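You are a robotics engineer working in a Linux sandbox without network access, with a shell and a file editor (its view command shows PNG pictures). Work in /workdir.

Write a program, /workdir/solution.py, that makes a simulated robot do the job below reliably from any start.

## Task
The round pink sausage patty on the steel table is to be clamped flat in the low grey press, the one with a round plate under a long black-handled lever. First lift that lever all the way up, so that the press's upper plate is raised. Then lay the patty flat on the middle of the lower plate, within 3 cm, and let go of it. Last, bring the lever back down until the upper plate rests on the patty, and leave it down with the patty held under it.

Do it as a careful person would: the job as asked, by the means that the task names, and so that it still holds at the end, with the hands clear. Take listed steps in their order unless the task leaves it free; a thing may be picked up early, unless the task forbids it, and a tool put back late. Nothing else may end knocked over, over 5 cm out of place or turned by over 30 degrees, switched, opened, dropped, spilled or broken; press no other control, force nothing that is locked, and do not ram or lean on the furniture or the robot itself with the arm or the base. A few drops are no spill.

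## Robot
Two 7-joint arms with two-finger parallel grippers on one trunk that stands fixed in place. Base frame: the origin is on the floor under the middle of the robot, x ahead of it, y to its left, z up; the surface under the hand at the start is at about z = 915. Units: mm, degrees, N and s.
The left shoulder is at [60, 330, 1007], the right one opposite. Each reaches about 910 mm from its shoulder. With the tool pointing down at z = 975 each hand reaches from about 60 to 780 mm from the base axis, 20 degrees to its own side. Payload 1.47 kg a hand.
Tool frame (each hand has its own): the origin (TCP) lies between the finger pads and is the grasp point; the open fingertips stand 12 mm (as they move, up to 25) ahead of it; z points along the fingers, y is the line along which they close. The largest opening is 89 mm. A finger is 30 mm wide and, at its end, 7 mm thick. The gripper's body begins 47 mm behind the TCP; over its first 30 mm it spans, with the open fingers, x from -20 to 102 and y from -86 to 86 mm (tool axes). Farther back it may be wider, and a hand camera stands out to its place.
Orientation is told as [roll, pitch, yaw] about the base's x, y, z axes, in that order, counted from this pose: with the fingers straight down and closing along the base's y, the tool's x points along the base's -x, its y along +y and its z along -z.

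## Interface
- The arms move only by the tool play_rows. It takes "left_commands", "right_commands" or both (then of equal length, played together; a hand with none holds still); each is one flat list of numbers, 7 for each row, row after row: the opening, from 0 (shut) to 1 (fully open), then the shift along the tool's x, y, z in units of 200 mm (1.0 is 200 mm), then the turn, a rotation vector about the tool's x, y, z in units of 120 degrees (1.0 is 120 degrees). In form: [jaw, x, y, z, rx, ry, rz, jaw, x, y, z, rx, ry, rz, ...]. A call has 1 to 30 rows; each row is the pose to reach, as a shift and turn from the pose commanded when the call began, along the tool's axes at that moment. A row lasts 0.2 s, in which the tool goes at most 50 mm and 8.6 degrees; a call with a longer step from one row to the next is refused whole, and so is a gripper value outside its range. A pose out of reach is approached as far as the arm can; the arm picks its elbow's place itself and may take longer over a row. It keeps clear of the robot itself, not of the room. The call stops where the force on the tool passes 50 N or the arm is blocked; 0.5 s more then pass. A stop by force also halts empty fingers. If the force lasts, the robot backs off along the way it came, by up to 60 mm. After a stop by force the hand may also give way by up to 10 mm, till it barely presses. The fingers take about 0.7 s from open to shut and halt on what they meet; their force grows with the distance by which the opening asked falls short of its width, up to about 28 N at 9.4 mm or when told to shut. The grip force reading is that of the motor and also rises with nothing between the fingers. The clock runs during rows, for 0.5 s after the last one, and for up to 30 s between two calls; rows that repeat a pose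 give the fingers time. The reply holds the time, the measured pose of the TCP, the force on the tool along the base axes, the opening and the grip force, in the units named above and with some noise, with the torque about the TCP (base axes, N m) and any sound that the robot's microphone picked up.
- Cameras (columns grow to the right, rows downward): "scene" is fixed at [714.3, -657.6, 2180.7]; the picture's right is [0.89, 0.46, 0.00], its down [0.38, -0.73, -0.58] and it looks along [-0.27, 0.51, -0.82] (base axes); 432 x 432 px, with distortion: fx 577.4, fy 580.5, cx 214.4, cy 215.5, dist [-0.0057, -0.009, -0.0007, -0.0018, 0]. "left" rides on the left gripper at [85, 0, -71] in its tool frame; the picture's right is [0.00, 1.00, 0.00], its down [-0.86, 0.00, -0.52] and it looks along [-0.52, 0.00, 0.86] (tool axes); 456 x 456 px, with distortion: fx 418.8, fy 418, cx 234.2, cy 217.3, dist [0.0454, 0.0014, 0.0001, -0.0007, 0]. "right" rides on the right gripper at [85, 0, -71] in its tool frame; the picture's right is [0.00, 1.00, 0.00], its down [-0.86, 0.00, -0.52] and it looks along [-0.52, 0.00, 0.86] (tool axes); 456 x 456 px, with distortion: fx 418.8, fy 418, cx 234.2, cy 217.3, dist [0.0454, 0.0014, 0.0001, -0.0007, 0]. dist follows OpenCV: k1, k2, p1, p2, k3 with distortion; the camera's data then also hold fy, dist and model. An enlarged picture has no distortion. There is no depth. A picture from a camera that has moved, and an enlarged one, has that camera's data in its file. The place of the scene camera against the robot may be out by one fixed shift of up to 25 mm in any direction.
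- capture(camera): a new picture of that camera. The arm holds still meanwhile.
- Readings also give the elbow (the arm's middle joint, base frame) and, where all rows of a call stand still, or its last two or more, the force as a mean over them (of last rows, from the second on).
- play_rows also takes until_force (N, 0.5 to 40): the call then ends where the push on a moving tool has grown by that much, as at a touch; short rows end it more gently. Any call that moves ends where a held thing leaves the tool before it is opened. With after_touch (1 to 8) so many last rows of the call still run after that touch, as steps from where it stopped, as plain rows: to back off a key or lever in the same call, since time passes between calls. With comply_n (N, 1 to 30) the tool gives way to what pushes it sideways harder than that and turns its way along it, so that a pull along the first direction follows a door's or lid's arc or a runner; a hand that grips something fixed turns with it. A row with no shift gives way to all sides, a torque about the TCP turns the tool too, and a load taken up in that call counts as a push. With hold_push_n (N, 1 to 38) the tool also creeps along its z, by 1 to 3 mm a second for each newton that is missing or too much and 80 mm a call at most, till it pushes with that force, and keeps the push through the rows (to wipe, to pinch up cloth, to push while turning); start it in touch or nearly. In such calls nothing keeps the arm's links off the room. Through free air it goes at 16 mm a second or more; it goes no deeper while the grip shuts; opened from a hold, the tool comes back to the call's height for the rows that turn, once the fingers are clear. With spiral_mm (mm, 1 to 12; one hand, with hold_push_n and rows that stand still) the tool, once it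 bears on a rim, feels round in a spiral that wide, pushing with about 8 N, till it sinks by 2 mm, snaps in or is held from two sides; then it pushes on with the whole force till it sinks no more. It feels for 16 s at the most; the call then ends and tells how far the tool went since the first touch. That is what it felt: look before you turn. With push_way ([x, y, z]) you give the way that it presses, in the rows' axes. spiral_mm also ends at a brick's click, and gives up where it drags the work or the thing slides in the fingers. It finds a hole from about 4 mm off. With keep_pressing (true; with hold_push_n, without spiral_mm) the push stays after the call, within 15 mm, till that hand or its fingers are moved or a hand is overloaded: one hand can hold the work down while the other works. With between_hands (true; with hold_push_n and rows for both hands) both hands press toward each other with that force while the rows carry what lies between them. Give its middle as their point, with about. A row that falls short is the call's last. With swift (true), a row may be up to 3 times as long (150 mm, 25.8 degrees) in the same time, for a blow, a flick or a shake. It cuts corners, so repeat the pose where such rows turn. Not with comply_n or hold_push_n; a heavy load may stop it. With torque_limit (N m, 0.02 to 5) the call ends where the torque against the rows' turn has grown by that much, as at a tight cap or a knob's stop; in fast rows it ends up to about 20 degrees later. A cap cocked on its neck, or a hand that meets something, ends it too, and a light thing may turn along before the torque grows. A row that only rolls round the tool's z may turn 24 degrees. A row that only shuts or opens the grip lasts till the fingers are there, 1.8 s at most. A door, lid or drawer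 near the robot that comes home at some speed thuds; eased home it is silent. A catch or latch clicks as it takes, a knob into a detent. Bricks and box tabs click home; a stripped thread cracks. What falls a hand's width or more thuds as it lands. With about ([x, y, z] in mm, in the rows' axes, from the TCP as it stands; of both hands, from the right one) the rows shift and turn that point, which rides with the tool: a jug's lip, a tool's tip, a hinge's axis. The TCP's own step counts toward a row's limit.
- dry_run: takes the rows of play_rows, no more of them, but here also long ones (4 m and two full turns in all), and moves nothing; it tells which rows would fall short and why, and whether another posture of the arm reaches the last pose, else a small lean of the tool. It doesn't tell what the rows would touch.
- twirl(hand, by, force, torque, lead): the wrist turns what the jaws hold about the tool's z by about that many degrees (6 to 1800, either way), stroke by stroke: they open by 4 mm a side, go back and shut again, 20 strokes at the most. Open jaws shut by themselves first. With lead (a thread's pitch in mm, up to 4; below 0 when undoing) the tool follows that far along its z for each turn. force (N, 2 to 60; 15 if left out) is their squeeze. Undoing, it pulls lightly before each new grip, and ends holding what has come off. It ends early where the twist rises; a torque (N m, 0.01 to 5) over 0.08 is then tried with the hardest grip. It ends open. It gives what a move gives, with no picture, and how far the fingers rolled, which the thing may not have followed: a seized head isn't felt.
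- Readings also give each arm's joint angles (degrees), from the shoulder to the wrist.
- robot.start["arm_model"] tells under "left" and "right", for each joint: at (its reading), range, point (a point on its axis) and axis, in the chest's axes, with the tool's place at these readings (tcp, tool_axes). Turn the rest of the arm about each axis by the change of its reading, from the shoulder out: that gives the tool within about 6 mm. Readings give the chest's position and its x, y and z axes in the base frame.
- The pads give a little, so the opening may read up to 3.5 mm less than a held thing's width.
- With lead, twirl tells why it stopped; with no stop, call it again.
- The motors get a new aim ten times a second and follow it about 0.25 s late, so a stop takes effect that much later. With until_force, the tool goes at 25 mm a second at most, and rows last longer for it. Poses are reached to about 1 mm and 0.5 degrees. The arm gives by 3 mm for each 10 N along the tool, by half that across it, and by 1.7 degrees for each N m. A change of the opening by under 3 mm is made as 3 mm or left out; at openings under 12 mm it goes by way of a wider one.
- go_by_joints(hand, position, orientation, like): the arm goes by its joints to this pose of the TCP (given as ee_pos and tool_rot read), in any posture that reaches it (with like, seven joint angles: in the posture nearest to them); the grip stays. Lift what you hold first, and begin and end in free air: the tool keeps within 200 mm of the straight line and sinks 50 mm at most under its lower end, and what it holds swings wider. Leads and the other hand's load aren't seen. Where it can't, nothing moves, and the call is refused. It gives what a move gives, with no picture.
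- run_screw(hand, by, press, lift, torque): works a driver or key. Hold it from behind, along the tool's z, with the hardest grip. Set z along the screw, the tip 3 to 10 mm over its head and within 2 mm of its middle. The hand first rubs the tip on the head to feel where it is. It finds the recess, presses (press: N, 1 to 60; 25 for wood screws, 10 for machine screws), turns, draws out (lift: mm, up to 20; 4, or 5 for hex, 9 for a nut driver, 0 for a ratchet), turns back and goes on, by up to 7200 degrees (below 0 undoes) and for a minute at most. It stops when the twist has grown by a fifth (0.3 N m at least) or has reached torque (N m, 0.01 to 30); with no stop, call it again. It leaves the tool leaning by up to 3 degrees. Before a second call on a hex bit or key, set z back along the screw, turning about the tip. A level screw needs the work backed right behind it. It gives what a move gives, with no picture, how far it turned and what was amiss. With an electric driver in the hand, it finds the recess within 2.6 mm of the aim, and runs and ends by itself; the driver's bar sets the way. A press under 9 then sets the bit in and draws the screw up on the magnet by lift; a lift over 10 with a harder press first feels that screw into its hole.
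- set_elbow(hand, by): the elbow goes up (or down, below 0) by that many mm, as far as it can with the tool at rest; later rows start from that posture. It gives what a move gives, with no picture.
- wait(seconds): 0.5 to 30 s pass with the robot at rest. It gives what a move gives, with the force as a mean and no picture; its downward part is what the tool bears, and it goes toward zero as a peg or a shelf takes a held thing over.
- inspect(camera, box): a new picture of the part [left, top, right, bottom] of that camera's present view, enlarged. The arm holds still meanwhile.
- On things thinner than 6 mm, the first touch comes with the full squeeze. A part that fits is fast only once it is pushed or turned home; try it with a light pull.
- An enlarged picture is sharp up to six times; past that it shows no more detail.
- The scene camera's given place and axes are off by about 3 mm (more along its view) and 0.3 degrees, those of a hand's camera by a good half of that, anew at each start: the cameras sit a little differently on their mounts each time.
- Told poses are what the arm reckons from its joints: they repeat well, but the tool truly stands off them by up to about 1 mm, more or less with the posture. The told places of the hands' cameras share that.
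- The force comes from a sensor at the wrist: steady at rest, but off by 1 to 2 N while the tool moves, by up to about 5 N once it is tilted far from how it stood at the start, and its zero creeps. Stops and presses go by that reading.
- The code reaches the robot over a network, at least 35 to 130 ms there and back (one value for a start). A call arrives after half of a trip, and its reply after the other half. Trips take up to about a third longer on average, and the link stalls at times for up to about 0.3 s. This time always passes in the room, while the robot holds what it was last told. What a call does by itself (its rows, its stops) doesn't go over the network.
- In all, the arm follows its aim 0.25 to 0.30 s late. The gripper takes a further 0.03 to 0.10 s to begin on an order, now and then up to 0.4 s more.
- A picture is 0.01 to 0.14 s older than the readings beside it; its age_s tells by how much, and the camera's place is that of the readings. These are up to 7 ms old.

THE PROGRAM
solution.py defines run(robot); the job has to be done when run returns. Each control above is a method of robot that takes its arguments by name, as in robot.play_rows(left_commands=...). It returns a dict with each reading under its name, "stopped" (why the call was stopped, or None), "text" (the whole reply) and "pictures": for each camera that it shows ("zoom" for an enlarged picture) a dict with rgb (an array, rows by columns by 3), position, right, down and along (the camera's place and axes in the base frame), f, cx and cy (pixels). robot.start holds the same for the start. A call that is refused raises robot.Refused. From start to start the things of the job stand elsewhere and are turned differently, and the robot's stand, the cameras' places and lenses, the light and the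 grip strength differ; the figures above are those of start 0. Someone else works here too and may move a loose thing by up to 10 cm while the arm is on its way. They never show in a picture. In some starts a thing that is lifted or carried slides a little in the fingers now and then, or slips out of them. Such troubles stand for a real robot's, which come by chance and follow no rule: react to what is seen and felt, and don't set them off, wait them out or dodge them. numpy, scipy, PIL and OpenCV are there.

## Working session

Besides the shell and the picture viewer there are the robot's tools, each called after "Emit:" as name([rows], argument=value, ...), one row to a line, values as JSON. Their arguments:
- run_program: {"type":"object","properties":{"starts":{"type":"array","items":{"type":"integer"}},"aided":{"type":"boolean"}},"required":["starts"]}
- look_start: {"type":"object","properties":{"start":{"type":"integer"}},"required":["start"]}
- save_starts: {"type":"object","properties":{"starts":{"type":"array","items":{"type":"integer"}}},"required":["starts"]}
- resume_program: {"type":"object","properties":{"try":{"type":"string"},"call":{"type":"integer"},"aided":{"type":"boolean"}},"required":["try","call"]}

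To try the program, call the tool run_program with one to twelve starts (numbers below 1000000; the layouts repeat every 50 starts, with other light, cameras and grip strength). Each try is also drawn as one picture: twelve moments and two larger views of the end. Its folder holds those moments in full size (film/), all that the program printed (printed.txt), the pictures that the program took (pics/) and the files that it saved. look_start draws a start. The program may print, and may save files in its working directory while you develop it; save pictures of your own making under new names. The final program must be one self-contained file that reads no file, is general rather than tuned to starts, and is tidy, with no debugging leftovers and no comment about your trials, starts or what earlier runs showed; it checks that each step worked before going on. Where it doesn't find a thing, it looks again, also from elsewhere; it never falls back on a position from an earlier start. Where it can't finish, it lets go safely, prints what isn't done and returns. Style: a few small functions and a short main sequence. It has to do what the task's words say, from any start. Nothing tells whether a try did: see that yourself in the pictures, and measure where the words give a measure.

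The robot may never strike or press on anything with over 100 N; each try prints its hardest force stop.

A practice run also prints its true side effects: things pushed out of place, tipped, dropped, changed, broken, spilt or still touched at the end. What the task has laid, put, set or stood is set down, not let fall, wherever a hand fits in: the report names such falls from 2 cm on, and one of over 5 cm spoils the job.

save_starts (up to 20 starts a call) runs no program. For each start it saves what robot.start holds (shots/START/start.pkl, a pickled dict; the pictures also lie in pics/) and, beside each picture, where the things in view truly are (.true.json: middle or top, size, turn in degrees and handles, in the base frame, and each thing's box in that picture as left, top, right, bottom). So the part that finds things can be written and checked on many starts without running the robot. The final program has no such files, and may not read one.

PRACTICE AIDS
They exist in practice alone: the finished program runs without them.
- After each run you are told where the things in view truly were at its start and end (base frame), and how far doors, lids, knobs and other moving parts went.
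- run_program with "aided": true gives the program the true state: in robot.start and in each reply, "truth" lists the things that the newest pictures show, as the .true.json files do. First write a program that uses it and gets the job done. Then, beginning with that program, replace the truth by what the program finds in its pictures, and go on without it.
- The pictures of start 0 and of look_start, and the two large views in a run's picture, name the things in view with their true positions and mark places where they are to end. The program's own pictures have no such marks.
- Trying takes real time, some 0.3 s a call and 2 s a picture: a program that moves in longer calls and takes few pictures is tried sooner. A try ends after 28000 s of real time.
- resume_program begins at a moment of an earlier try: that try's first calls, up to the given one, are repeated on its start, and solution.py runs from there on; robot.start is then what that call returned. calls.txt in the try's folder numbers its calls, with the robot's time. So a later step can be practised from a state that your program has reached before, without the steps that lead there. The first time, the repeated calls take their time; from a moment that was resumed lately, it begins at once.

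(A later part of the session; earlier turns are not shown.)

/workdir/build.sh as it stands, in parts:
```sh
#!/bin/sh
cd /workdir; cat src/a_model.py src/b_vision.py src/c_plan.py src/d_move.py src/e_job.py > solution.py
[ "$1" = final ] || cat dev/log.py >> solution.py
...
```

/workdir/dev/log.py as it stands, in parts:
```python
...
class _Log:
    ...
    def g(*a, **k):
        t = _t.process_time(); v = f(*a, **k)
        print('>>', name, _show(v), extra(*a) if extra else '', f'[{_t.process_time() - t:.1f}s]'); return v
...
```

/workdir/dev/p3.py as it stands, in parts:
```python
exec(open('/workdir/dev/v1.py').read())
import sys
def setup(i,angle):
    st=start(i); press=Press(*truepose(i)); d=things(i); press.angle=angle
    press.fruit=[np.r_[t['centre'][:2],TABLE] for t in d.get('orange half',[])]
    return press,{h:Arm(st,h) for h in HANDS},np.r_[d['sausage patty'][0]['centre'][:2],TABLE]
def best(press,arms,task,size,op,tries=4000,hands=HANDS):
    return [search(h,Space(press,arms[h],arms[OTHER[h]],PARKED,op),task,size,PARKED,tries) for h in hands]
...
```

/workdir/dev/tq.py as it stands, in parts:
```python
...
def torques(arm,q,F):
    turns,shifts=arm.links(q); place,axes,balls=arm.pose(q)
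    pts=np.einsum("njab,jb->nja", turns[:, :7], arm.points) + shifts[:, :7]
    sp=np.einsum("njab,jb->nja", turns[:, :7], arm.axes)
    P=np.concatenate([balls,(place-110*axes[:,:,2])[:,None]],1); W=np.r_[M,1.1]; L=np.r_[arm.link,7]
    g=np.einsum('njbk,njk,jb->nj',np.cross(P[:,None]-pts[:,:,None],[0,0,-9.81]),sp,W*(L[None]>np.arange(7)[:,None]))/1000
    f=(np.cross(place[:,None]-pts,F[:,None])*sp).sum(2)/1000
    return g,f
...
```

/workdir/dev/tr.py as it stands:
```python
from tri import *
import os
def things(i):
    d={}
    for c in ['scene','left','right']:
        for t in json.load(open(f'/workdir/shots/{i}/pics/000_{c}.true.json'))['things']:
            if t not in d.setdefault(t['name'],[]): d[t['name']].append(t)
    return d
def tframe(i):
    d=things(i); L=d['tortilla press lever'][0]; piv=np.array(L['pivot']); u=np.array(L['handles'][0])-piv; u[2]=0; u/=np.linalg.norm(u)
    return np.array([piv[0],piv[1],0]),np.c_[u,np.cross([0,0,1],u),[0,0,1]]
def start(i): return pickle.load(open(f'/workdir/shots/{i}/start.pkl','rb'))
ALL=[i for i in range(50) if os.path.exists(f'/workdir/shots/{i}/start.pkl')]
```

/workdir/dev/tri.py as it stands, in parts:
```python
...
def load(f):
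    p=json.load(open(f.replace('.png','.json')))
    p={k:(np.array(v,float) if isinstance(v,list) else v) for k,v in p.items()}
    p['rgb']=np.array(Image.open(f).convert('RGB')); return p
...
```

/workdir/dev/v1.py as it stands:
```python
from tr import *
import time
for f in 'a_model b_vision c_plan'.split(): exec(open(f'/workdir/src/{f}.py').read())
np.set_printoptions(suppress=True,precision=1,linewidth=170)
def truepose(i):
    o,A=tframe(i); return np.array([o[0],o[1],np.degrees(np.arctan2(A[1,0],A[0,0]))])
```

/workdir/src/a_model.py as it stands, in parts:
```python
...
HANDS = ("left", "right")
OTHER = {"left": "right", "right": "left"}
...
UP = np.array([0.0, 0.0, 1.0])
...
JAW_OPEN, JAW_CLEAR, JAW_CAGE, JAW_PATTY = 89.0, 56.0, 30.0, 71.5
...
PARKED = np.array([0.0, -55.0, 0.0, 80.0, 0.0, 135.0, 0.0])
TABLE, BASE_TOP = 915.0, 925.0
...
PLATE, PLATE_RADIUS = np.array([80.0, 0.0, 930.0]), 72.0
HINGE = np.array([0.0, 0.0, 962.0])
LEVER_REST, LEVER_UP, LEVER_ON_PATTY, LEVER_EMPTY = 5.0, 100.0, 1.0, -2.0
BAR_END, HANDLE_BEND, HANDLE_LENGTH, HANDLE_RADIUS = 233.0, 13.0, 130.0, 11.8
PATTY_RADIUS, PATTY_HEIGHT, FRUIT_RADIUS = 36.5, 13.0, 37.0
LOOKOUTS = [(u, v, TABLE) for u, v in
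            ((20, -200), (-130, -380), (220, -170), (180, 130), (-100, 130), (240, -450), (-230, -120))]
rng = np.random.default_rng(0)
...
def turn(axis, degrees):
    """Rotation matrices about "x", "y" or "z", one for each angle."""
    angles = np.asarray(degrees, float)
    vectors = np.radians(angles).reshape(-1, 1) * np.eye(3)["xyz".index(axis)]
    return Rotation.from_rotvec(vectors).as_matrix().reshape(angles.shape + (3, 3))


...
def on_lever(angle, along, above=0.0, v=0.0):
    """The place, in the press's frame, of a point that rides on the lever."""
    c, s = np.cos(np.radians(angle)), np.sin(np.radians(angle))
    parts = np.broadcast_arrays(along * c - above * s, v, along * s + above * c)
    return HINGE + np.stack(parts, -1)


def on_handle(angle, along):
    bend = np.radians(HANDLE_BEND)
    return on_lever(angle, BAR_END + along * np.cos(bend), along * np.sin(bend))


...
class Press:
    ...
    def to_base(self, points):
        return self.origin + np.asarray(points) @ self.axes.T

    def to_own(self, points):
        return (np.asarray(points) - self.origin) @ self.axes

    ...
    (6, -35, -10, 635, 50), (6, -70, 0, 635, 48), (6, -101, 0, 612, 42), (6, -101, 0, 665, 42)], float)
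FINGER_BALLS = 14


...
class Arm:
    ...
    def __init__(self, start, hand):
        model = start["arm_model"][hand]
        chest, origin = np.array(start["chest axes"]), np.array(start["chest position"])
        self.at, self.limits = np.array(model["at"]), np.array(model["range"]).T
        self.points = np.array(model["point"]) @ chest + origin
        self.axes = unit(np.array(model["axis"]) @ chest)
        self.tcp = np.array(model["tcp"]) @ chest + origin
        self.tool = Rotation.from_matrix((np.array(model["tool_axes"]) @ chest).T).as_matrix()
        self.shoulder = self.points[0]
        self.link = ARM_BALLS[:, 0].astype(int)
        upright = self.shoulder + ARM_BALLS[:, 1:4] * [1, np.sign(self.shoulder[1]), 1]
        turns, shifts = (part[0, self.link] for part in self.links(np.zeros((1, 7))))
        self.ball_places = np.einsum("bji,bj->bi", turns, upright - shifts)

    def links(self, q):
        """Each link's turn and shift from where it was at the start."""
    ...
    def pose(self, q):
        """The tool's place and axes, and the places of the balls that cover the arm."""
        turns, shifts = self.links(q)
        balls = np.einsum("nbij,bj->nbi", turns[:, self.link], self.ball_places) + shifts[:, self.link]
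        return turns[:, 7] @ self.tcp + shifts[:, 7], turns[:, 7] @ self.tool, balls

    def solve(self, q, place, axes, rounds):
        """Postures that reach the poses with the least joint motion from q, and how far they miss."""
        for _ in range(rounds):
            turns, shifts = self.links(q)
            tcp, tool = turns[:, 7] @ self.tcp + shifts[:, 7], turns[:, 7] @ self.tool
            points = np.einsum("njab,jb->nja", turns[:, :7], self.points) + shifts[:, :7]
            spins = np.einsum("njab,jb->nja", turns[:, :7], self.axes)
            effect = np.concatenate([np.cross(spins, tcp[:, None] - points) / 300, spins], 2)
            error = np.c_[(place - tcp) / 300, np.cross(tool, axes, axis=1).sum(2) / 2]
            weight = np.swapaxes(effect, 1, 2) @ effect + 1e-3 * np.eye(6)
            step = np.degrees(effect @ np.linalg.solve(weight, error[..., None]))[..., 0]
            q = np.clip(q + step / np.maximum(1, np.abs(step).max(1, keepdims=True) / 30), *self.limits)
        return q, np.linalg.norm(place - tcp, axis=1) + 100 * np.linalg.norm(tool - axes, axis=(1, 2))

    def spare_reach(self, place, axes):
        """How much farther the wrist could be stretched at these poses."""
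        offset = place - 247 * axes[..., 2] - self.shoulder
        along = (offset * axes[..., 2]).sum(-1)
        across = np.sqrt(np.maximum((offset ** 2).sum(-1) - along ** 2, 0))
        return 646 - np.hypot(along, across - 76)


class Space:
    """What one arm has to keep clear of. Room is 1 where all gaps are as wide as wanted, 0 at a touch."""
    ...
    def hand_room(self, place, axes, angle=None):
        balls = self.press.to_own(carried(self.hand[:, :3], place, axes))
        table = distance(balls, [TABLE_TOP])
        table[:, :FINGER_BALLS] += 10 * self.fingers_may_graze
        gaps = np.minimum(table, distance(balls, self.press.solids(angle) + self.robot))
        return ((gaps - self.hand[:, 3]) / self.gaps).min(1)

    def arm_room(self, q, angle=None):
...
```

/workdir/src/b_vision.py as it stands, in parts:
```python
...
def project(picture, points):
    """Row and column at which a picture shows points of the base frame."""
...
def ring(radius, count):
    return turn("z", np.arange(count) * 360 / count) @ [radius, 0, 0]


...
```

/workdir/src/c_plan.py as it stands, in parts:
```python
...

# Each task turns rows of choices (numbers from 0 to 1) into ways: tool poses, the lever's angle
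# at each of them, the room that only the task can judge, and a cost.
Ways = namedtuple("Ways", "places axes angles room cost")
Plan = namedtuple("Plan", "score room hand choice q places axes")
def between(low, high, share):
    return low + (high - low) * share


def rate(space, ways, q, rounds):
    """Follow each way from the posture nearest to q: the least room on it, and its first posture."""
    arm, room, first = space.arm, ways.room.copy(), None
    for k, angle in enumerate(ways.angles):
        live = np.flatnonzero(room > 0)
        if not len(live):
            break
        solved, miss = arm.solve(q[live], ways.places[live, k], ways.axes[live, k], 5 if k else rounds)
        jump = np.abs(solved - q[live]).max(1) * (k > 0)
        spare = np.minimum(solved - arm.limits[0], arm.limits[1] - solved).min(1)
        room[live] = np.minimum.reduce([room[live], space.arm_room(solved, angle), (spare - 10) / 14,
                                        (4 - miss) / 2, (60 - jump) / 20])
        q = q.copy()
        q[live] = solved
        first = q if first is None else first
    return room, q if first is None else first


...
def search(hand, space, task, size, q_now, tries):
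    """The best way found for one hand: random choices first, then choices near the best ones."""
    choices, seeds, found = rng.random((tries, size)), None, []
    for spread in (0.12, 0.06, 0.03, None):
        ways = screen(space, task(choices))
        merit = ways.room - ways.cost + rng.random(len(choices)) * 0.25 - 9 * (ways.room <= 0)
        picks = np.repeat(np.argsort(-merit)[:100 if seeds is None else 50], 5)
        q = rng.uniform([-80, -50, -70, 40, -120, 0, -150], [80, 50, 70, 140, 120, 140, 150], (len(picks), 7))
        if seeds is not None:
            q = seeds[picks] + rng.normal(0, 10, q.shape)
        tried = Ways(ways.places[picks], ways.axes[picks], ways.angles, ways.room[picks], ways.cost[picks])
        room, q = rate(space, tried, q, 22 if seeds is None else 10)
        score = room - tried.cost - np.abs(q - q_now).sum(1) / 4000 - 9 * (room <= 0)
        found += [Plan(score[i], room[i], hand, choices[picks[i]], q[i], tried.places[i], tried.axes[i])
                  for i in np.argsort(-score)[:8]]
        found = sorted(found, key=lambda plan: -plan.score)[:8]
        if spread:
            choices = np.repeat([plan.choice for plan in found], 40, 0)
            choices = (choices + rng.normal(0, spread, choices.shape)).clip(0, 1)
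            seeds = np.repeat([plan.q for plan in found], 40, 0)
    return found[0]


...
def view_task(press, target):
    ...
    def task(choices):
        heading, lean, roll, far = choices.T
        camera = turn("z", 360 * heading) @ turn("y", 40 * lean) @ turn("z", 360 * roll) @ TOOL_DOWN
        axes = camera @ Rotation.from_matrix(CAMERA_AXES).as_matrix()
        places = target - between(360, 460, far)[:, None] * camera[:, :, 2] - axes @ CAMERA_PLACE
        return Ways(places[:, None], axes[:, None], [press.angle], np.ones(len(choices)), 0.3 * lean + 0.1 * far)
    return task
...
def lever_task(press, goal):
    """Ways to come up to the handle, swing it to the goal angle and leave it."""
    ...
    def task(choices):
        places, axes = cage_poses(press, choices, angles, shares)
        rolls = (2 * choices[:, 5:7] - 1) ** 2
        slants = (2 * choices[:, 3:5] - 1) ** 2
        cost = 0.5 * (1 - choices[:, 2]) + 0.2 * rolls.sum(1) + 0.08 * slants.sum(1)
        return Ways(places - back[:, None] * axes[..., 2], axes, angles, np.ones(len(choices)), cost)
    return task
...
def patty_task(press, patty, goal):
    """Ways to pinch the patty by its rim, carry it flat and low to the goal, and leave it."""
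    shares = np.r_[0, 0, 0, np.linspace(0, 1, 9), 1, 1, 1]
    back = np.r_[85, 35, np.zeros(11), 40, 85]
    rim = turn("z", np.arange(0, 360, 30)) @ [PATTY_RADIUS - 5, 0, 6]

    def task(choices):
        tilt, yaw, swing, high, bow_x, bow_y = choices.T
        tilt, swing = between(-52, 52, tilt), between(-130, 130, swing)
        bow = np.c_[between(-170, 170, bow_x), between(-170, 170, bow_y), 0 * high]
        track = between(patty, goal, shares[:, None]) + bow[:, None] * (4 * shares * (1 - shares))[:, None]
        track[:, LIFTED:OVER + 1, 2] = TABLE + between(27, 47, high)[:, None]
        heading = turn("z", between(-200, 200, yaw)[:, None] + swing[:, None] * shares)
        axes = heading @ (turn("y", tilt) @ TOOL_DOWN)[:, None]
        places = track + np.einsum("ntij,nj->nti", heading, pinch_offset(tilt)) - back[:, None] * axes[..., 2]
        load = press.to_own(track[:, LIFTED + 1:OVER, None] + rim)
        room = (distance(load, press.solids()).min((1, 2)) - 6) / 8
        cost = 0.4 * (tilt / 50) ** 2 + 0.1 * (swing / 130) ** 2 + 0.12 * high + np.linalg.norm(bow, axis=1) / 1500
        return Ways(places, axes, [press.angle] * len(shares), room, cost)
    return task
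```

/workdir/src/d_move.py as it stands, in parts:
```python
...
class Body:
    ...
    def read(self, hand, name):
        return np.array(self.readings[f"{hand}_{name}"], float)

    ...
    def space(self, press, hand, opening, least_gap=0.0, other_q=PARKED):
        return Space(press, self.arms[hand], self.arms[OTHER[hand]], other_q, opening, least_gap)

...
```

```bash
cd /workdir/dev && cat > p5.py <<'E'
from p3 import *
from tq import torques
i=int(sys.argv[1]); press,arms,patty=setup(i,5)
press.fruit={7:[np.array([746.8,-218.1,915]),np.array([726.1,-133.1,915])],23:[np.array([690.5,-54.5,915]),np.array([659.7,30.3,915])],30:[np.array([743.,-53,915]),np.array([708.9,31.3,915])]}[i]
# capacity: hinge torque that the shoulder can give at the start of the lift
for r in (150,180,210,262,300,333):
  for hand in HANDS:
    arm=arms[hand]; sp=Space(press,arm,arms[OTHER[hand]],PARKED,JAW_CLEAR)
    n=6000; ch=rng.random((n,4)); slant=between(-68,68,ch[:,2]); roll=between(-35,35,ch[:,3])
    bend=HANDLE_BEND*(r>240); p=on_handle(5,r-233) if r>240 else on_lever(5,r)
    axes=press.axes@turn('y',-5-bend)@turn('x',roll)@turn('z',slant)@turn('x',90+180*(ch[:,0]>.5))@turn('z',180*(ch[:,1]>.5))
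    pl=press.to_base(p)-6*axes[...,2]
    hr=np.minimum.reduce([sp.hand_room(pl-b*axes[...,2],axes) for b in (0,45,90)]); ok=(hr>0.3)&(arm.spare_reach(pl,axes)>5)
    if not ok.any(): print(r,hand,'none',hr.max().round(2)); continue
    idx=rng.choice(np.flatnonzero(ok),4000)
    q=rng.uniform([-110,-20,-110,20,-170,0,-170],[110,90,110,120,170,140,170],(4000,7))
    q,miss=arm.solve(q,pl[idx],axes[idx],25); room=sp.arm_room(q)
    spare=np.minimum(q-arm.limits[0],arm.limits[1]-q).min(1)
    good=(miss<2)&(room>0.4)&(spare>14)
    if not good.any(): print(r,hand,'no posture'); continue
    F=np.tile(-press.axes@turn('y',-5)@UP*1000/r,(4000,1)); g,f=torques(arm,q,F)
    lim=np.array([48.5,48.5,29,29,29,19,19]); cap=((lim-g*np.sign(f))/np.maximum(abs(f),1e-3)).min(1)*good
    k=cap.argmax(); print(r,hand,'cap %.1f Nm (median %.1f)'%(cap[k],np.median(cap[good])),'slant %.0f roll %.0f'%(slant[idx[k]],roll[idx[k]]),'hr %.2f arm %.2f'%(hr[idx[k]],room[k]),q[k].round(),g[k][:4].round())
E
(python3 p5.py 7 > /tmp/a7 & python3 p5.py 30 > /tmp/a30; wait; python3 p5.py 23 >/tmp/a23; for s in 7 30 23; do echo == $s; cat /tmp/a$s; done)
```

```text
== 7
150 left cap 6.0 Nm (median 3.4) slant 22 roll 32 hr 0.46 arm 1.08 [-26.  49.  56.  89.  35.  24. -18.] [  0.  28. -12.  13.]
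150 right cap 4.4 Nm (median 2.6) slant -24 roll -34 hr 0.37 arm 0.44 [-116.  -61.  112.   79.  121.   61.  -20.] [  0. -30.  15.  10.]
180 left cap 6.5 Nm (median 3.5) slant 36 roll 33 hr 0.61 arm 0.87 [-24.  52.  60.  89.  48.   3. -32.] [  0.  29. -13.  12.]
180 right cap 4.9 Nm (median 3.1) slant -31 roll -32 hr 0.70 arm 1.55 [ 64.  70. -75.  76. 134.  58. -17.] [ 0. 31. 17.  7.]
210 left cap 6.2 Nm (median 3.6) slant 42 roll 30 hr 0.37 arm 1.04 [-125.  -59.  116.   83.  135.   57.  -35.] [  0. -29.  15.  10.]
210 right cap 5.2 Nm (median 3.1) slant -42 roll -32 hr 0.55 arm 0.99 [ 64.  78. -80.  70. 143.  44. -13.] [ 0. 32. 17.  4.]
262 left cap 5.8 Nm (median 3.7) slant 40 roll 31 hr 0.49 arm 0.46 [ 50.  81. -82.  70. 159.  62. -33.] [ 0. 33. 17.  3.]
262 right cap 4.2 Nm (median 3.0) slant -41 roll -32 hr 0.39 arm 0.42 [ 52.  86. -85.  50. 159.  38. -23.] [ 0. 36. 14.  2.]
300 left cap 4.5 Nm (median 3.5) slant 42 roll 27 hr 0.40 arm 0.51 [-141.  -79.  107.   52.  157.   53.  -35.] [  0. -36.  13.   6.]
300 right none 1.84
333 left none 1.84
333 right none 1.84
== 30
150 left cap 7.8 Nm (median 4.0) slant 22 roll 34 hr 0.56 arm 1.20 [-132.  -45.  109.  103.  108.   82.  -40.] [  0. -22.  13.  12.]
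150 right cap 2.5 Nm (median 1.9) slant -25 roll -35 hr 0.33 arm 0.93 [ 65.  85. -94.  55. 142.  63.   3.] [ 0. 35. 14.  0.]
180 left cap 8.5 Nm (median 4.5) slant 27 roll 35 hr 1.08 arm 1.47 [ 47.  47. -69. 100. 112.  76. -40.] [ 0. 23. 13. 12.]
180 right cap 2.9 Nm (median 2.1) slant -40 roll -31 hr 0.33 arm 0.44 [ 65.  86. -87.  50. 143.  40.   1.] [ 0. 36. 14.  1.]
210 left cap 8.9 Nm (median 4.9) slant 22 roll 21 hr 0.72 arm 0.74 [ 139.  -48. -128.   88.   54.   38.  -33.] [  0. -29. -11.  13.]
210 right none 1.71
262 left cap 9.3 Nm (median 5.1) slant 30 roll 30 hr 1.39 arm 0.67 [ 141.  -54. -122.   84.   60.   19.  -55.] [  0. -29. -13.  12.]
262 right none 1.84
300 left cap 8.2 Nm (median 4.8) slant 41 roll 22 hr 0.59 arm 0.45 [ 40.  73. -75.  82. 159.  76. -40.] [ 0. 30. 17.  6.]
300 right none 1.84
333 left cap 7.6 Nm (median 5.0) slant 44 roll 28 hr 0.38 arm 0.42 [ 37.  73. -73.  73. 157.  65. -40.] [ 0. 32. 16.  7.]
333 right none 1.84
== 23
150 left cap 6.8 Nm (median 3.7) slant 9 roll 28 hr 0.60 arm 0.49 [-42.  48.  51.  84.  35.  53. 160.] [  0.  29. -11.  13.]
150 right cap 2.3 Nm (median 1.9) slant -25 roll -35 hr 0.33 arm 1.01 [ 61.  84. -90.  49. 138.  58.   5.] [ 0. 36. 13.  1.]
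180 left cap 8.5 Nm (median 4.2) slant 35 roll 35 hr 0.78 arm 1.55 [ 49.  47. -68. 101. 119.  70. -43.] [ 0. 23. 13. 12.]
180 right cap 2.5 Nm (median 2.1) slant -40 roll -31 hr 0.33 arm 0.40 [ 60.  87. -86.  42. 139.  35.   6.] [ 0. 37. 12.  2.]
210 left cap 8.8 Nm (median 4.4) slant 43 roll 31 hr 0.46 arm 1.14 [ 48.  50. -66.  98. 130.  65. -44.] [ 0. 25. 14. 11.]
210 right none 1.71
262 left cap 8.5 Nm (median 4.6) slant 39 roll 33 hr 0.52 arm 0.60 [-36.  56.  61.  81.  76.  10. -73.] [  0.  30. -13.  11.]
262 right none 1.84
300 left cap 7.3 Nm (median 4.5) slant 39 roll 34 hr 0.80 arm 0.56 [-141.  -77.   98.   75.  154.   72.  -36.] [  0. -32.  17.   4.]
300 right none 1.84
333 left cap 7.0 Nm (median 4.7) slant 44 roll 31 hr 0.37 arm 0.48 [ 149.  -79. -103.   66.    0.    2.  -20.] [  0. -34. -15.   5.]
333 right none 1.84
```

```bash
cd /workdir && python3 - <<'E'
p='src/a_model.py'; s=open(p).read()
s=s.replace('''FINGER_BALLS = 14
''','''BALL_KILOS, HAND_KILOS = {5: 1.9, 8: 1.6, 11: 1.7, 14: 1.3, 19: 1.3}, 1.1
JOINT_TORQUES = np.array([48.5, 48.5, 29, 29, 29, 19, 19])
FINGER_BALLS = 14
''')
s=s.replace('''    def solve(self, q, place, axes, rounds):
        """Postures that reach the poses with the least joint motion from q, and how far they miss."""
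        for _ in range(rounds):
            turns, shifts = self.links(q)
            tcp, tool = turns[:, 7] @ self.tcp + shifts[:, 7], turns[:, 7] @ self.tool
            points = np.einsum("njab,jb->nja", turns[:, :7], self.points) + shifts[:, :7]
            spins = np.einsum("njab,jb->nja", turns[:, :7], self.axes)
''','''    def joints(self, q):
        """The tool's place and axes, and each joint's place and axis."""
        turns, shifts = self.links(q)
        points = np.einsum("njab,jb->nja", turns[:, :7], self.points) + shifts[:, :7]
        spins = np.einsum("njab,jb->nja", turns[:, :7], self.axes)
        return turns[:, 7] @ self.tcp + shifts[:, 7], turns[:, 7] @ self.tool, points, spins

    def spare_torque(self, q, force):
        """The least torque (N m) that a joint has left under the arm's weight and a force on the tool."""
        tcp, tool, points, spins = self.joints(q)
        balls = self.pose(q)[2]
        loads = [(tcp, force, 7), (tcp - 110 * tool[..., 2], -9.81 * HAND_KILOS * UP, 7)]
        loads += [(balls[:, i], -9.81 * kilos * UP, self.link[i]) for i, kilos in BALL_KILOS.items()]
        torques = sum((np.cross(at[:, None] - points, push[..., None, :]) * spins).sum(2) * (np.arange(7) < link)
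                      for at, push, link in loads)
        return (JOINT_TORQUES - np.abs(torques) / 1000).min(1)

    def solve(self, q, place, axes, rounds):
        """Postures that reach the poses with the least joint motion from q, and how far they miss."""
        for _ in range(rounds):
            tcp, tool, points, spins = self.joints(q)
''')
s=s.replace('''BAR_END, HANDLE_BEND''','''HINGE_FRICTION = 7000.0
BAR_END, HANDLE_BEND''')
s=s.replace('''LOOKOUTS = [''','''RELAYS = [(u, v, TABLE) for u, v in ((-70, 170), (60, -140), (30, 165), (-65, -150), (200, -140), (200, 150))]
LOOKOUTS = [''')
open(p,'w').write(s)

p='src/c_plan.py'; s=open(p).read()
s=s.replace('''# Each task turns rows of choices (numbers from 0 to 1) into ways: tool poses, the lever's angle
# at each of them, the room that only the task can judge, and a cost.
Ways = namedtuple("Ways", "places axes angles room cost")''','''# Each task turns rows of choices (numbers from 0 to 1) into ways: tool poses, the force on the tool
# at each of them, the room that only the task can judge, a cost, and the lever's angle at each pose.
Ways = namedtuple("Ways", "places axes forces room cost angles")''')
s=s.replace('''        room[live] = np.minimum.reduce([room[live], space.arm_room(solved, angle), (spare - 10) / 14,
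                                        (4 - miss) / 2, (60 - jump) / 20])''','''        strength = 1 + arm.spare_torque(solved, ways.forces[live, k]) / 12
        room[live] = np.minimum.reduce([room[live], space.arm_room(solved, angle), (spare - 10) / 14,
                                        (4 - miss) / 2, (60 - jump) / 20, strength])''')
s=s.replace('''Ways(ways.places[picks], ways.axes[picks], ways.angles, ways.room[picks], ways.cost[picks])''','''Ways(*(part[picks] for part in ways[:-1]), ways.angles)''')
s=s.replace('''        return Ways(places[:, None], axes[:, None], [press.angle], np.ones(len(choices)), 0.3 * lean + 0.1 * far)''',
'''        cost = 0.3 * lean + 0.1 * far
        return Ways(places[:, None], axes[:, None], 0 * places[:, None], np.ones_like(cost), cost, [press.angle])''')
s=s.replace('''        return Ways(places - back[:, None] * axes[..., 2], axes, angles, np.ones(len(choices)), cost)''',
'''        onward = np.cross(places - press.to_base(HINGE), press.axes[:, 1]) * np.sign(goal - press.angle)
        forces = -HINGE_FRICTION * onward / (onward ** 2).sum(2, keepdims=True) * (back == 0)[:, None]
        return Ways(places - back[:, None] * axes[..., 2], axes, forces, np.ones_like(cost), cost, angles)''')
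s=s.replace('''        tilt, yaw, swing, high, bow_x, bow_y = choices.T
        tilt, swing = between(-52, 52, tilt), between(-130, 130, swing)
        bow = np.c_[between(-170, 170, bow_x), between(-170, 170, bow_y), 0 * high]
        track = between(patty, goal, shares[:, None]) + bow[:, None] * (4 * shares * (1 - shares))[:, None]
''','''        tilt, yaw, swing, high, bow_x, bow_y, aside, side = choices.T
        tilt, swing = between(-52, 52, tilt), between(-130, 130, swing)
        bow = np.c_[between(-170, 170, bow_x), between(-170, 170, bow_y), 0 * high]
        aside = np.maximum(2 * aside - 1, 0)
        end = goal + 14 * aside[:, None] * turn("z", 360 * side)[:, :, 0]
        track = between(patty, end[:, None], shares[:, None]) + bow[:, None] * (4 * shares * (1 - shares))[:, None]
''')
s=s.replace('''        return Ways(places, axes, [press.angle] * len(shares), room, cost)''','''        return Ways(places, axes, 0 * places, room, cost + 0.3 * aside, [press.angle] * len(shares))''')
s=s.replace('''"""Ways to pinch the patty by its rim, carry it flat and low to the goal, and leave it."""''','''"""Ways to pinch the patty by its rim, carry it flat and low to the goal or just beside it, and leave it."""''')
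open(p,'w').write(s)
E
cat > dev/p6.py <<'E'
from p3 import *
FR={7:[[746.8,-218.1],[726.1,-133.1]],23:[[690.5,-54.5],[659.7,30.3]],30:[[743.,-53],[708.9,31.3]]}
def show(p,press,arms,task):
    if p.room<=0: return f'{p.hand[0]} -'
    w=task(p.choice[None]); arm=arms[p.hand]; q=p.q[None]; sp=[]
    for k in range(len(w.angles)):
        q,_=arm.solve(q,w.places[:,k],w.axes[:,k],6); sp.append(arm.spare_torque(q,w.forces[:,k])[0])
    return f'{p.hand[0]} room {p.room:.2f} sc {p.score:.2f} spare {min(sp):.1f} ch {(p.choice*100).round()} q {p.q.round()}'
if __name__=='__main__':
 for i in map(int,sys.argv[1:]):
  press,arms,patty=setup(i,5)
  if i in FR: press.fruit=[np.r_[f,915] for f in FR[i]]
  press.patty=patty
  for tries in (4000,16000):
    t=lever_task(press,100); t0=time.time()
    print(i,'up',*[show(p,press,arms,t) for p in best(press,arms,t,7,56,tries)],'%.1fs'%(time.time()-t0),sep=' | ')
  press.patty=None; press.angle=100; plate=press.to_base(PLATE)
  t=lever_task(press,1); print(i,'down',*[show(p,press,arms,t) for p in best(press,arms,t,7,56)],sep=' | ')
  for tries in (4000,16000):
    t=patty_task(press,patty,plate); print(i,'direct',*[show(p,press,arms,t) for p in best(press,arms,t,8,89,tries)],sep=' | ')
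  if i in FR:
   for s in press.to_base(RELAYS):
    t=patty_task(press,s,plate); print(i,press.to_own(s)[:2],*[show(p,press,arms,t) for p in best(press,arms,t,8,89)],sep=' | ')
E
cd dev; (python3 p6.py 7 2 > /tmp/a7 & python3 p6.py 30 23 > /tmp/a30; wait; cat /tmp/a7 /tmp/a30); grep -h "plan_carry" ../runs/012_start*/printed.txt | cut -c1-120
```

```text
7 | up | l room 0.14 sc -0.24 spare -10.2 ch [14.  8. 73. 87. 57. 80. 64.] q [-15.  51.  36.  73. 108.  32. -79.] | r - | 1.3s
7 | up | l room 0.15 sc -0.20 spare -10.1 ch [45. 32. 74. 88. 64. 68. 68.] q [ 37.  60. -50.  79. 154.  71. -51.] | r room 0.17 sc -0.61 spare -9.9 ch [91.  0.  8. 18. 74.  8. 49.] q [-114.  -73.  101.   86.  158.   58.  -37.] | 2.3s
7 | down | l room 0.71 sc 0.01 spare 8.5 ch [ 0. 19. 51. 28. 83. 92. 97.] q [  -1.  -31.    3.  126.   78.   56. -108.] | r room 0.67 sc -0.16 spare 7.6 ch [98. 30.  0. 60. 22. 49.  0.] q [  18.   -4.   -6.  108.   83.   68. -124.]
7 | direct | l - | r -
7 | direct | l - | r room 0.01 sc -0.60 spare 10.5 ch [92. 10. 80.  7. 93. 95. 56.  6.] q [-11. -40.   3. 161.  50.  28. -67.]
7 | [-70. 170.] | l - | r -
7 | [  60. -140.] | l - | r -
7 | [ 30. 165.] | l room 0.21 sc -0.12 spare 15.0 ch [ 57. 100.  27.  59.  58.  48.  69.  30.] q [-41.  33.  71.  88. -37.  77.  53.] | r -
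7 | [ -65. -150.] | l - | r -
7 | [ 200. -140.] | l - | r -
7 | [200. 150.] | l - | r -
2 | up | l room 1.00 sc 0.85 spare 4.2 ch [ 91.  60. 100.  43.  53.  47.  80.] q [  1. -10.  -0. 155.  84.  95. -37.] | r room 0.70 sc 0.39 spare 7.9 ch [43. 98. 99. 53. 66. 46.  0.] q [-54. -16.  44. 159.  86. 110. -41.] | 1.4s
2 | up | l room 1.00 sc 0.85 spare 5.4 ch [ 82.  94. 100.  40.  49.  43.  80.] q [-16.  -8.  16. 151.  82.  98. -35.] | r room 0.49 sc 0.20 spare 2.2 ch [ 21.  63. 100.  50.  43.  60.   0.] q [ 54. -45. -54. 163.  62.  58. -18.] | 1.8s
2 | down | l room 1.00 sc 0.72 spare 11.1 ch [95. 94. 98. 49. 46. 80. 18.] q [-40.  29.  66.  79.  57.  47. 116.] | r -
2 | direct | l room 1.00 sc 0.81 spare 13.1 ch [41. 62. 33. 44. 41. 51. 15. 53.] q [ -31.   18.   48.   93.  -23.   72. -110.] | r room 1.00 sc 0.64 spare 11.2 ch [88. 17. 33. 27. 47. 47. 37. 14.] q [43. 37.  6. 76. -6. 28.  4.]
2 | direct | l room 1.00 sc 0.86 spare 12.7 ch [43. 64. 34. 14. 47. 68. 31.  6.] q [  10.   15.   -1.   90.   -7.   72. -112.] | r room 1.00 sc 0.58 spare 11.3 ch [88. 17. 22. 26. 42. 36. 10. 61.] q [44. 36.  3. 78.  1. 27. -5.]
30 | up | l room 0.51 sc 0.23 spare -5.6 ch [ 16.  29. 100.  82.  53.  79.  84.] q [-11.  39.   1.  84. 110.  57. -64.] | r - | 1.1s
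30 | up | l room 0.55 sc 0.24 spare -4.8 ch [ 14.  21. 100.  81.  53.  84.  82.] q [-21.  39.  17.  84. 101.  48. -65.] | r - | 1.2s
30 | down | l room 0.76 sc 0.34 spare 9.8 ch [  7.   5. 100.  39.  83.  97.  88.] q [ -13.  -45.   -9.  140.   85.   70. -115.] | r -
30 | direct | l - | r -
30 | direct | l - | r -
30 | [-70. 170.] | l room 1.00 sc 0.80 spare 13.0 ch [40. 34. 26. 44. 59. 50. 37. 22.] q [-59. -18.  41. 122.  23.  72.  90.] | r -
30 | [  60. -140.] | l - | r -
30 | [ 30. 165.] | l room 0.96 sc 0.74 spare 13.3 ch [38.  0. 79. 44. 62. 72. 37. 18.] q [-23.  27.  29.  74. -16.  94. -15.] | r -
30 | [ -65. -150.] | l - | r -
30 | [ 200. -140.] | l - | r -
30 | [200. 150.] | l room 0.94 sc 0.69 spare 12.4 ch [66. 98.  0.  8. 70. 46. 38.  1.] q [  7.  26. -13.  79.   4.  58.   5.] | r -
23 | up | l room 0.60 sc 0.31 spare -4.8 ch [ 32.  43. 100.  83.  71.  79.  77.] q [-36.  51.  44.  78.  85.  37. -65.] | r - | 0.8s
23 | up | l room 0.52 sc 0.23 spare -5.8 ch [13. 41. 96. 85. 72. 72. 77.] q [ 20.  52. -45.  84. 139.  79. -54.] | r - | 0.9s
23 | down | l room 0.79 sc 0.35 spare 11.3 ch [ 21.  49.  96.  69.  84.  79. 100.] q [ -12.   -0.  -17.  128.  104.  120. -145.] | r -
23 | direct | l - | r -
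23 | direct | l - | r -
23 | [-70. 170.] | l room 0.73 sc 0.56 spare 13.1 ch [42. 95. 71. 41. 65. 53. 14.  9.] q [-45.   5.  41. 102.  -4.  82.  -5.] | r -
23 | [  60. -140.] | l - | r -
23 | [ 30. 165.] | l room 0.71 sc 0.59 spare 13.4 ch [41. 89. 81.  0. 55. 52.  0. 30.] q [-26.  28.  33.  73. -18.  92. -19.] | r -
23 | [ -65. -150.] | l - | r -
23 | [ 200. -140.] | l - | r -
23 | [200. 150.] | l room 0.49 sc 0.17 spare 12.4 ch [68. 98.  1. 45. 66. 27.  6. 69.] q [-9. 29.  9. 75. -9. 58. 16.] | r -
>> plan_carry (Plan left score 0.66 room 1.00 choice [28. 71. 13. 63. 58. 74.] q [ 22.  32.   1.  66. -22.  88. -72.], [
>> plan_carry (Plan left score 0.69 room 1.00 choice [ 33.  73.  13. 100.  16.  60.] q [ 20.  33.  -1.  64. -16.  90. -6
>> plan_carry (Plan left score 0.97 room 1.00 choice [46. 57. 48.  0. 51. 54.] q [   4.  -11.   30.  119.    2.   69. -1
>> plan_carry (Plan left score 0.97 room 1.00 choice [45. 53. 43.  0. 42. 52.] q [  11.  -13.   23.  121.    1.   67. -1
>> plan_carry (Plan left score 0.96 room 1.00 choice [46. 58. 48.  1. 41. 53.] q [   1.  -10.   33.  118.    2.   69. -1
>> plan_carry (Plan left score 0.86 room 1.00 choice [44. 52. 46. 33. 48. 49.] q [   4.   13.   21.   94.   -9.   68. -1
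>> plan_carry (Plan right score 0.91 room 1.00 choice [49. 38. 55. 12. 51. 49.] q [ 40. -20.   1. 128.  -0.  72. -91.], 
>> plan_carry (Plan right score 0.92 room 1.00 choice [46. 39. 58.  0. 50. 51.] q [ 44.  19.  14.  85.  -8.  78. -76.], 
>> plan_carry (Plan left score 0.90 room 1.00 choice [43. 57. 40.  2. 48. 52.] q [  -2.   18.   26.   88.  -14.   71. -1
>> plan_carry (Plan left score 0.93 room 1.00 choice [45. 51. 48. 22. 39. 57.] q [ -13.   22.   43.   86.  -18.   73. -1
>> plan_carry (Plan right score 0.91 room 1.00 choice [46. 34. 72.  2. 50. 50.] q [ 37.  25.   2.  74.  -5.  81. -75.], 
>> plan_carry (Plan right score 0.85 room 1.00 choice [44. 30. 72.  0. 15. 57.] q [  6.  34.  49.  71. -30.  90. -47.], 
>> plan_carry (Plan right score 0.97 room 1.00 choice [47. 44. 45.  3. 42. 43.] q [ -26.   19.   64.   94.  -20.   77. -
>> plan_carry (Plan left score -0.11 room 0.16 choice [35. 73. 54. 88. 65. 55.] q [ 34.  54. -48.  38.  22. 100. -84.], 
>> plan_carry (Plan left score 0.27 room 0.74 choice [18. 66. 12. 94. 17. 39.] q [ 16.  48.  23.  47. -50.  92. -82.], [
>> plan_carry (Plan left score 0.13 room 0.55 choice [19. 66. 17. 68. 10. 43.] q [ 40.  51. -33.  47.  -7.  84. -95.], [
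>> plan_carry (Plan left score 0.19 room 0.48 choice [19. 66. 18.  9. 63. 77.] q [ 39.  51. -31.  46.  -9.  85. -95.], [
>> plan_carry (Plan left score 0.12 room 0.51 choice [15. 66. 33. 54.  8. 48.] q [  49.   57.  -54.   48.    7.   83. -1
>> plan_carry (Plan left score 0.09 room 0.41 choice [79. 21. 30. 38. 47. 77.] q [ 44.  55. -49.  44.   8.  86.  79.], [
>> plan_carry (Plan left score 0.91 room 1.00 choice [50. 52. 61.  0. 49. 52.] q [   6.    0.   46.  108.   -0.   72. -1
>> plan_carry (Plan left score 0.81 room 1.00 choice [65. 77. 55. 16. 34. 75.] q [ 11.  36.  22.  63.  -3.  71. -43.], [
>> plan_carry (Plan right score 0.85 room 1.00 choice [37. 39. 66.  4. 47. 55.] q [ 24.  49.  56.  52. -51.  99. -73.], 
>> plan_carry (Plan right score 0.83 room 1.00 choice [70. 98. 65.  4. 30. 59.] q [ 14.  48.  56.  60. -54.  75.  49.], 
>> plan_carry (Plan left score 0.84 room 1.00 choice [42. 61. 39.  0. 39. 81.] q [   3.   23.   25.   80.  -18.   76. -1
```

```bash
cd /workdir && for s in 0 4 41 6; do echo == $s; awk '/work_lever/{c++} c==1' runs/012_start$s/printed.txt | grep -E "plan_carry|disc|home_in|pinch_patty|stopped|ease_down|note_fruit" | sed -E 's/q \[[^]]*\]//; s/\[[0-9.]*s\]//' | cut -c1-200; done
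```

```text
== 0
>> plan_carry (Plan left score 0.66 room 1.00 choice [28. 71. 13. 63. 58. 74.] , [481.  -75.4 930. ])  
>> note_fruit None [array([493.1, 199.8, 915. ]), array([510.4, 112.1, 915. ])] 
   disc [649.6 220.2 915. ] 0.83
   disc [646.8 208.8 915. ] 0.72
>> home_in None  
   disc [648.7 219.2 915. ] 0.72
>> plan_carry (Plan left score 0.69 room 1.00 choice [ 33.  73.  13. 100.  16.  60.] , [481.  -75.4 930. ])  
>> note_fruit None [array([493.1, 199.8, 915. ]), array([510.4, 112.1, 915. ])] 
   disc [649.7 216.4 915. ] 0.64
   disc [648.8 216.8 915. ] 0.67
>> home_in Plan left score 0.69 room 1.00 choice [ 33.  73.  13. 100.  16.  60.]   
>> ease_down True  
>> pinch_patty True  
#90 play n26 126.5 l [432.9, 62.6, 984.3] [0.1, -18.1, 30.5] F [0.1, -0.1, 0.1] op 71.8 0.0  stopped in row 18 (left hand): the held thing left the tool; the commanded pose is now the measured one
   disc [428.5  87.7 915. ] 0.64
>> plan_carry (Plan left score 0.97 room 1.00 choice [46. 57. 48.  0. 51. 54.] , [481.  -75.4 930. ])  
>> note_fruit None [array([508.9, 108.3, 915. ]), array([489.6, 195.8, 915. ])] 
   disc [428.2  87.2 915. ] 0.92
   disc [426.   87.8 915. ] 0.69
>> home_in Plan left score 0.97 room 1.00 choice [46. 57. 48.  0. 51. 54.]   
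>> ease_down True  
>> pinch_patty True  
#104 play n4 147.2 l [424.8, 87.5, 963.0] [0.1, -3.7, 27.7] F [-0.1, 0.3, -0.1] op 71.8 0.1  stopped in row 4 (left hand): the held thing left the tool; the commanded pose is now the measured one
   disc [425.2  85.  915. ] 0.89
>> plan_carry (Plan left score 0.97 room 1.00 choice [45. 53. 43.  0. 42. 52.] , [481.  -75.4 930. ])  
>> note_fruit None [array([508.9, 107.9, 915. ]), array([489. , 195.8, 915. ])] 
   disc [425.2  85.5 915. ] 0.75
   disc [424.5  85.5 915. ] 0.72
>> home_in Plan left score 0.97 room 1.00 choice [45. 53. 43.  0. 42. 52.]   
>> ease_down True  
>> pinch_patty True  
#119 play n13 166.5 l [422.7, 84.0, 962.6] [0.0, -5.5, 13.7] F [-0.1, 0.1, -0.1] op 71.8 0.2  stopped in row 1 (left hand): the held thing left the tool; the commanded pose is now the measured one
   disc [427.2  82.5 915. ] 0.78
>> plan_carry (Plan left score 0.96 room 1.00 choice [46. 58. 48.  1. 41. 53.] , [481.  -75.4 930. ])  
>> note_fruit None [array([508.9, 107.8, 915. ]), array([489.6, 195.1, 915. ])] 
   disc [429.2  82.2 915. ] 0.89
   disc [427.   81.9 915. ] 0.75
>> home_in Plan left score 0.96 room 1.00 choice [46. 58. 48.  1. 41. 53.]   
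>> ease_down True  
>> pinch_patty True  
   disc [482.7 -75.1 942.1] 0.97
#137 play n8 194.6 l [477.8, -76.8, 950.9] [-0.1, -4.6, 27.2] F [0.2, 0.1, -0.2] op 74.5 7.0  stopped in row 8 (left hand): the force on the tool changed by as much as was asked; the commanded pose no
>> ease_down True  
   disc [480.2 -76.4 930. ] 1.0
== 4
>> plan_carry (Plan left score 0.90 room 1.00 choice [43. 57. 40.  2. 48. 52.] , [ 557.3 -101.1  930. ])  
>> note_fruit None [array([447.8, 188.1, 915. ]), array([422.4, 275.6, 915. ])] 
   disc [627.7 159.8 915. ] 0.94
   disc [627.5 160.4 915. ] 0.89
>> home_in Plan left score 0.90 room 1.00 choice [43. 57. 40.  2. 48. 52.]   
>> ease_down True  
>> pinch_patty True  
#83 play n16 122.2 l [601.5, 93.4, 963.5] [0.0, -7.3, 19.8] F [0.3, 0.6, -0.4] op 71.6 0.0  stopped in row 5 (left hand): the held thing left the tool; the commanded pose is now the measured one
   disc [615.3 124.5 915. ] 0.81
>> plan_carry (Plan left score 0.93 room 1.00 choice [45. 51. 48. 22. 39. 57.] , [ 557.3 -101.1  930. ])  
>> note_fruit None [array([447.8, 188.1, 915. ]), array([422.4, 275.6, 915. ])] 
   disc [615.  124.9 915. ] 0.89
   disc [614.9 124.9 915. ] 0.72
>> home_in Plan left score 0.93 room 1.00 choice [45. 51. 48. 22. 39. 57.]   
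>> ease_down True  
>> pinch_patty True  
#98 play n17 144.1 l [544.0, -31.0, 967.9] [0.0, -4.6, 1.6] F [0.3, 0.4, -0.3] op 71.6 0.0  stopped in row 13 (left hand): the held thing left the tool; the commanded pose is now the measured one
   disc [541.4  16.8 915. ] 0.78
>> plan_carry (Plan right score 0.91 room 1.00 choice [46. 34. 72.  2. 50. 50.] , [ 557.3 -101.1  930. ])  
>> note_fruit None [array([447.8, 188.1, 915. ]), array([422.4, 275.6, 915. ])] 
   disc [539.4  18.4 915. ] 1.0
   disc [539.1  17.9 915. ] 1.0
>> home_in Plan right score 0.91 room 1.00 choice [46. 34. 72.  2. 50. 50.]   
>> ease_down True  
>> pinch_patty True  
#119 play n16 174.1 r [543.8, -11.2, 963.1] [0.2, -4.3, -51.4] F [-0.2, -0.4, -0.6] op 70.7 0.1  stopped in row 5 (right hand): the held thing left the tool; the commanded pose is now the measured one
   disc [543.5   3.3 915. ] 0.94
>> plan_carry (Plan right score 0.85 room 1.00 choice [44. 30. 72.  0. 15. 57.] , [ 557.3 -101.1  930. ])  
>> note_fruit None [array([447.8, 188.1, 915. ]), array([422.4, 275.6, 915. ])] 
   disc [542.5   7.8 915. ] 0.72
   disc [541.1  12.3 915. ] 0.78
>> home_in Plan right score 0.85 room 1.00 choice [44. 30. 72.  0. 15. 57.]   
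>> ease_down True  
>> pinch_patty True  
   disc [ 573.9 -111.8  942. ] 0.78
>> ease_down True  
   disc [543.9 -91.5 930. ] 0.94
>> plan_carry (Plan right score 0.97 room 1.00 choice [47. 44. 45.  3. 42. 43.] , [ 557.3 -101.1  930. ])  
>> note_fruit None [array([447.8, 188.1, 915. ]), array([422.4, 275.6, 915. ])] 
   disc [544.  -91.5 930. ] 0.94
   disc [544.4 -91.4 930. ] 0.94
>> home_in Plan right score 0.97 room 1.00 choice [47. 44. 45.  3. 42. 43.]   
>> ease_down True  
>> pinch_patty True  
   disc [555.8 -96.6 942.6] 0.61
#155 play n8 228.0 r [558.0, -104.8, 951.9] [0.1, -3.0, -38.1] F [-0.5, -0.2, -0.2] op 74.8 7.2  stopped in row 8 (right hand): the force on the tool changed by as much as was asked; the commanded pos
>> ease_down True  
   disc [ 558.6 -105.6  930. ] 1.0
#174 play n4 264.6 l [624.1, -88.8, 1293.7] [-105.3, -83.2, 31.3] F [5.6, -0.8, -0.4] op 31.3 2.6  stopped in row 4 (left hand): the arm was blocked (hand on something outside); the commanded pose is 
== 41
>> plan_carry (Plan left score -0.11 room 0.16 choice [35. 73. 54. 88. 65. 55.] , [317.6 -83.  915. ])  
>> note_fruit None [array([499.6, 148.4, 915. ]), array([521.1,  61.5, 915. ])] 
   disc [686.8 214.4 915. ] 0.78
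   disc [738.1 191.9 915. ] 0.58
>> home_in None  
   disc [739.5 195.6 915. ] 1.0
>> plan_carry (Plan left score 0.27 room 0.74 choice [18. 66. 12. 94. 17. 39.] , [ 516.5 -128.1  930. ])  
>> note_fruit None [array([499.6, 148.4, 915. ]), array([521.1,  61.5, 915. ])] 
   disc [738.6 193.4 915. ] 0.67
   disc [737.2 189.2 915. ] 0.61
>> home_in None  
   disc [738.4 193.4 915. ] 0.67
>> plan_carry (Plan left score 0.13 room 0.55 choice [19. 66. 17. 68. 10. 43.] , [ 516.5 -128.1  930. ])  
>> note_fruit None [array([499.6, 148.4, 915. ]), array([521.1,  61.5, 915. ])] 
   disc [738.3 192.6 915. ] 0.64
   disc [737.1 188.6 915. ] 0.61
>> home_in None  
   disc [738.3 192.6 915. ] 0.64
>> plan_carry (Plan left score 0.19 room 0.48 choice [19. 66. 18.  9. 63. 77.] , [ 516.5 -128.1  930. ])  
>> note_fruit None [array([499.6, 148.4, 915. ]), array([521.1,  61.5, 915. ])] 
   disc [738.6 193.4 915. ] 0.67
   disc [737.1 190.5 915. ] 0.61
>> home_in None  
   disc [738.4 193.1 915. ] 0.67
>> plan_carry (Plan left score 0.12 room 0.51 choice [15. 66. 33. 54.  8. 48.] , [ 516.5 -128.1  930. ])  
>> note_fruit None [array([499.6, 148.4, 915. ]), array([521.1,  61.5, 915. ])] 
   disc [737.8 191.5 915. ] 0.64
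   disc [736.8 187.6 915. ] 0.56
>> home_in None  
   disc [738.1 192.  915. ] 0.64
>> plan_carry (Plan left score 0.09 room 0.41 choice [79. 21. 30. 38. 47. 77.] , [ 516.5 -128.1  930. ])  
>> note_fruit None [array([499.6, 148.4, 915. ]), array([521.1,  61.5, 915. ])] 
   disc [739.1 198.3 915. ] 1.0
   disc [740.8 199.7 915. ] 1.0
>> home_in Plan left score 0.09 room 0.41 choice [79. 21. 30. 38. 47. 77.]   
>> ease_down True  
>> pinch_patty True  
   disc [ 515.7 -125.7  949.6] 0.61
>> ease_down True  
   disc [ 516.2 -130.6  930. ] 1.0
== 6
>> plan_carry (Plan right score 0.85 room 1.00 choice [37. 39. 66.  4. 47. 55.] , [528.2 -22.2 930. ])  
>> note_fruit None [array([408.6, 215.7, 915. ])] 
   disc [549.2 100.1 915. ] 0.78
   disc [620.9 144.5 915. ] 0.28
>> home_in None  
   disc [639.3 141.3 915. ] 0.64
>> plan_carry (Plan right score 0.83 room 1.00 choice [70. 98. 65.  4. 30. 59.] , [528.2 -22.2 930. ])  
>> note_fruit None [array([408.6, 215.7, 915. ])] 
   disc [632.1 141.9 915. ] 0.78
   disc [634.4 142.7 915. ] 0.64
>> home_in Plan right score 0.83 room 1.00 choice [70. 98. 65.  4. 30. 59.]   
>> ease_down True  
>> pinch_patty True  
#86 play n4 132.5 r [632.1, 141.9, 966.5] [-0.1, 20.5, -166.6] F [-0.8, 0.6, -0.3] op 70.8 0.0  stopped in row 4 (right hand): the held thing left the tool; the commanded pose is now the measured one
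   disc [632.8 140.2 915. ] 1.0
>> plan_carry (Plan left score 0.84 room 1.00 choice [42. 61. 39.  0. 39. 81.] , [528.2 -22.2 930. ])  
>> note_fruit None [array([408.6, 215.7, 915. ])] 
   disc [634.3 139.4 915. ] 1.0
   disc [634.4 139.2 915. ] 0.97
>> home_in Plan left score 0.84 room 1.00 choice [42. 61. 39.  0. 39. 81.]   
>> ease_down True  
>> pinch_patty True  
   disc [530.3 -25.2 942. ] 0.67
#110 play n7 175.4 l [524.4, -19.4, 957.9] [-0.2, -7.9, 16.5] F [0.0, -0.6, 0.3] op 73.2 7.4  stopped in row 6 (left hand): the force on the tool changed by as much as was asked; the commanded pose no
#111 play n5 176.6 l [524.7, -19.8, 958.2] [0.2, -7.8, 16.0] F [0.1, -0.6, 1.1] op 73.2 7.5  stopped in row 3 (left hand): the force on the tool changed by as much as was asked; the commanded pose now
>> ease_down False  
   disc [527.8 -18.7 930. ] 1.0
```

```bash
cd /workdir && cat > dev/sheet.py <<'E'
"""sheet.py out run:k ...  -> crops of the k-th hand picture with a patty sighting, with the fitted outline"""
exec(open('/workdir/dev/v1.py').read())
import sys,glob,re
from PIL import Image
def sightings(run):
    pics=[f for f in sorted(glob.glob(f'/workdir/runs/{run}/pics/*.png')) if not f.split('/')[-1].startswith('000')]
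    log=f'/workdir/runs/{run}/log.txt'
    if not os.path.exists(log): log=f'/workdir/runs/{run}/printed.txt'
    out=[];k=-1
    for l in open(log):
        if re.match(r'#\d+ capture',l): k+=1
        m=re.match(r'\s+disc \[(.*)\] (\S+)',l)
        if m: out.append((pics[k],np.array(m[1].split(),float),float(m[2])))
    return out
def crop(f,p,size=260,text='',extra=None):
    pic=load(f); r,c=project(pic,p+6*UP); R=60*pic['f']/np.linalg.norm(p-pic['position']); s=size/(2*R)
    im=cv2.warpAffine(pic['rgb'],np.array([[s,0,size/2-s*c],[0,s,size/2-s*r]]),(size,size),flags=cv2.INTER_CUBIC)
    for pp,col in [(p,(0,255,0))]+([(extra,(0,0,255))] if extra is not None else []):
      for h in (0,PATTY_HEIGHT):
        for y,x in project(pic,pp+h*UP+ring(PATTY_RADIUS,24)).T: cv2.circle(im,(int(size/2+s*(x-c)),int(size/2+s*(y-r))),1,col,-1)
    cv2.putText(im,text,(3,14),0,0.45,(255,255,0),1); return im
def sheet(ims,out,cols=5):
    while len(ims)%cols: ims.append(0*ims[0])
    Image.fromarray(np.vstack([np.hstack(ims[i:i+cols]) for i in range(0,len(ims),cols)])).save(out)
if __name__=='__main__':
    ims=[]
    for a in sys.argv[2:]:
        run,ks=a.split(':'); S=[s for s in sightings(run) if 'scene' not in s[0]]
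        for k in map(int,ks.split(',')): ims.append(crop(S[k][0],S[k][1],text=f'{run[9:]}:{k} {S[k][2]}'))
    sheet(ims,sys.argv[1])
E
cd dev && python3 sheet.py ../pics/sh1.png 012_start41:3,4,15,16,17 012_start0:0,1,4,6,7 012_start4:9,10,11,12,15
```

```text
(no output)
```

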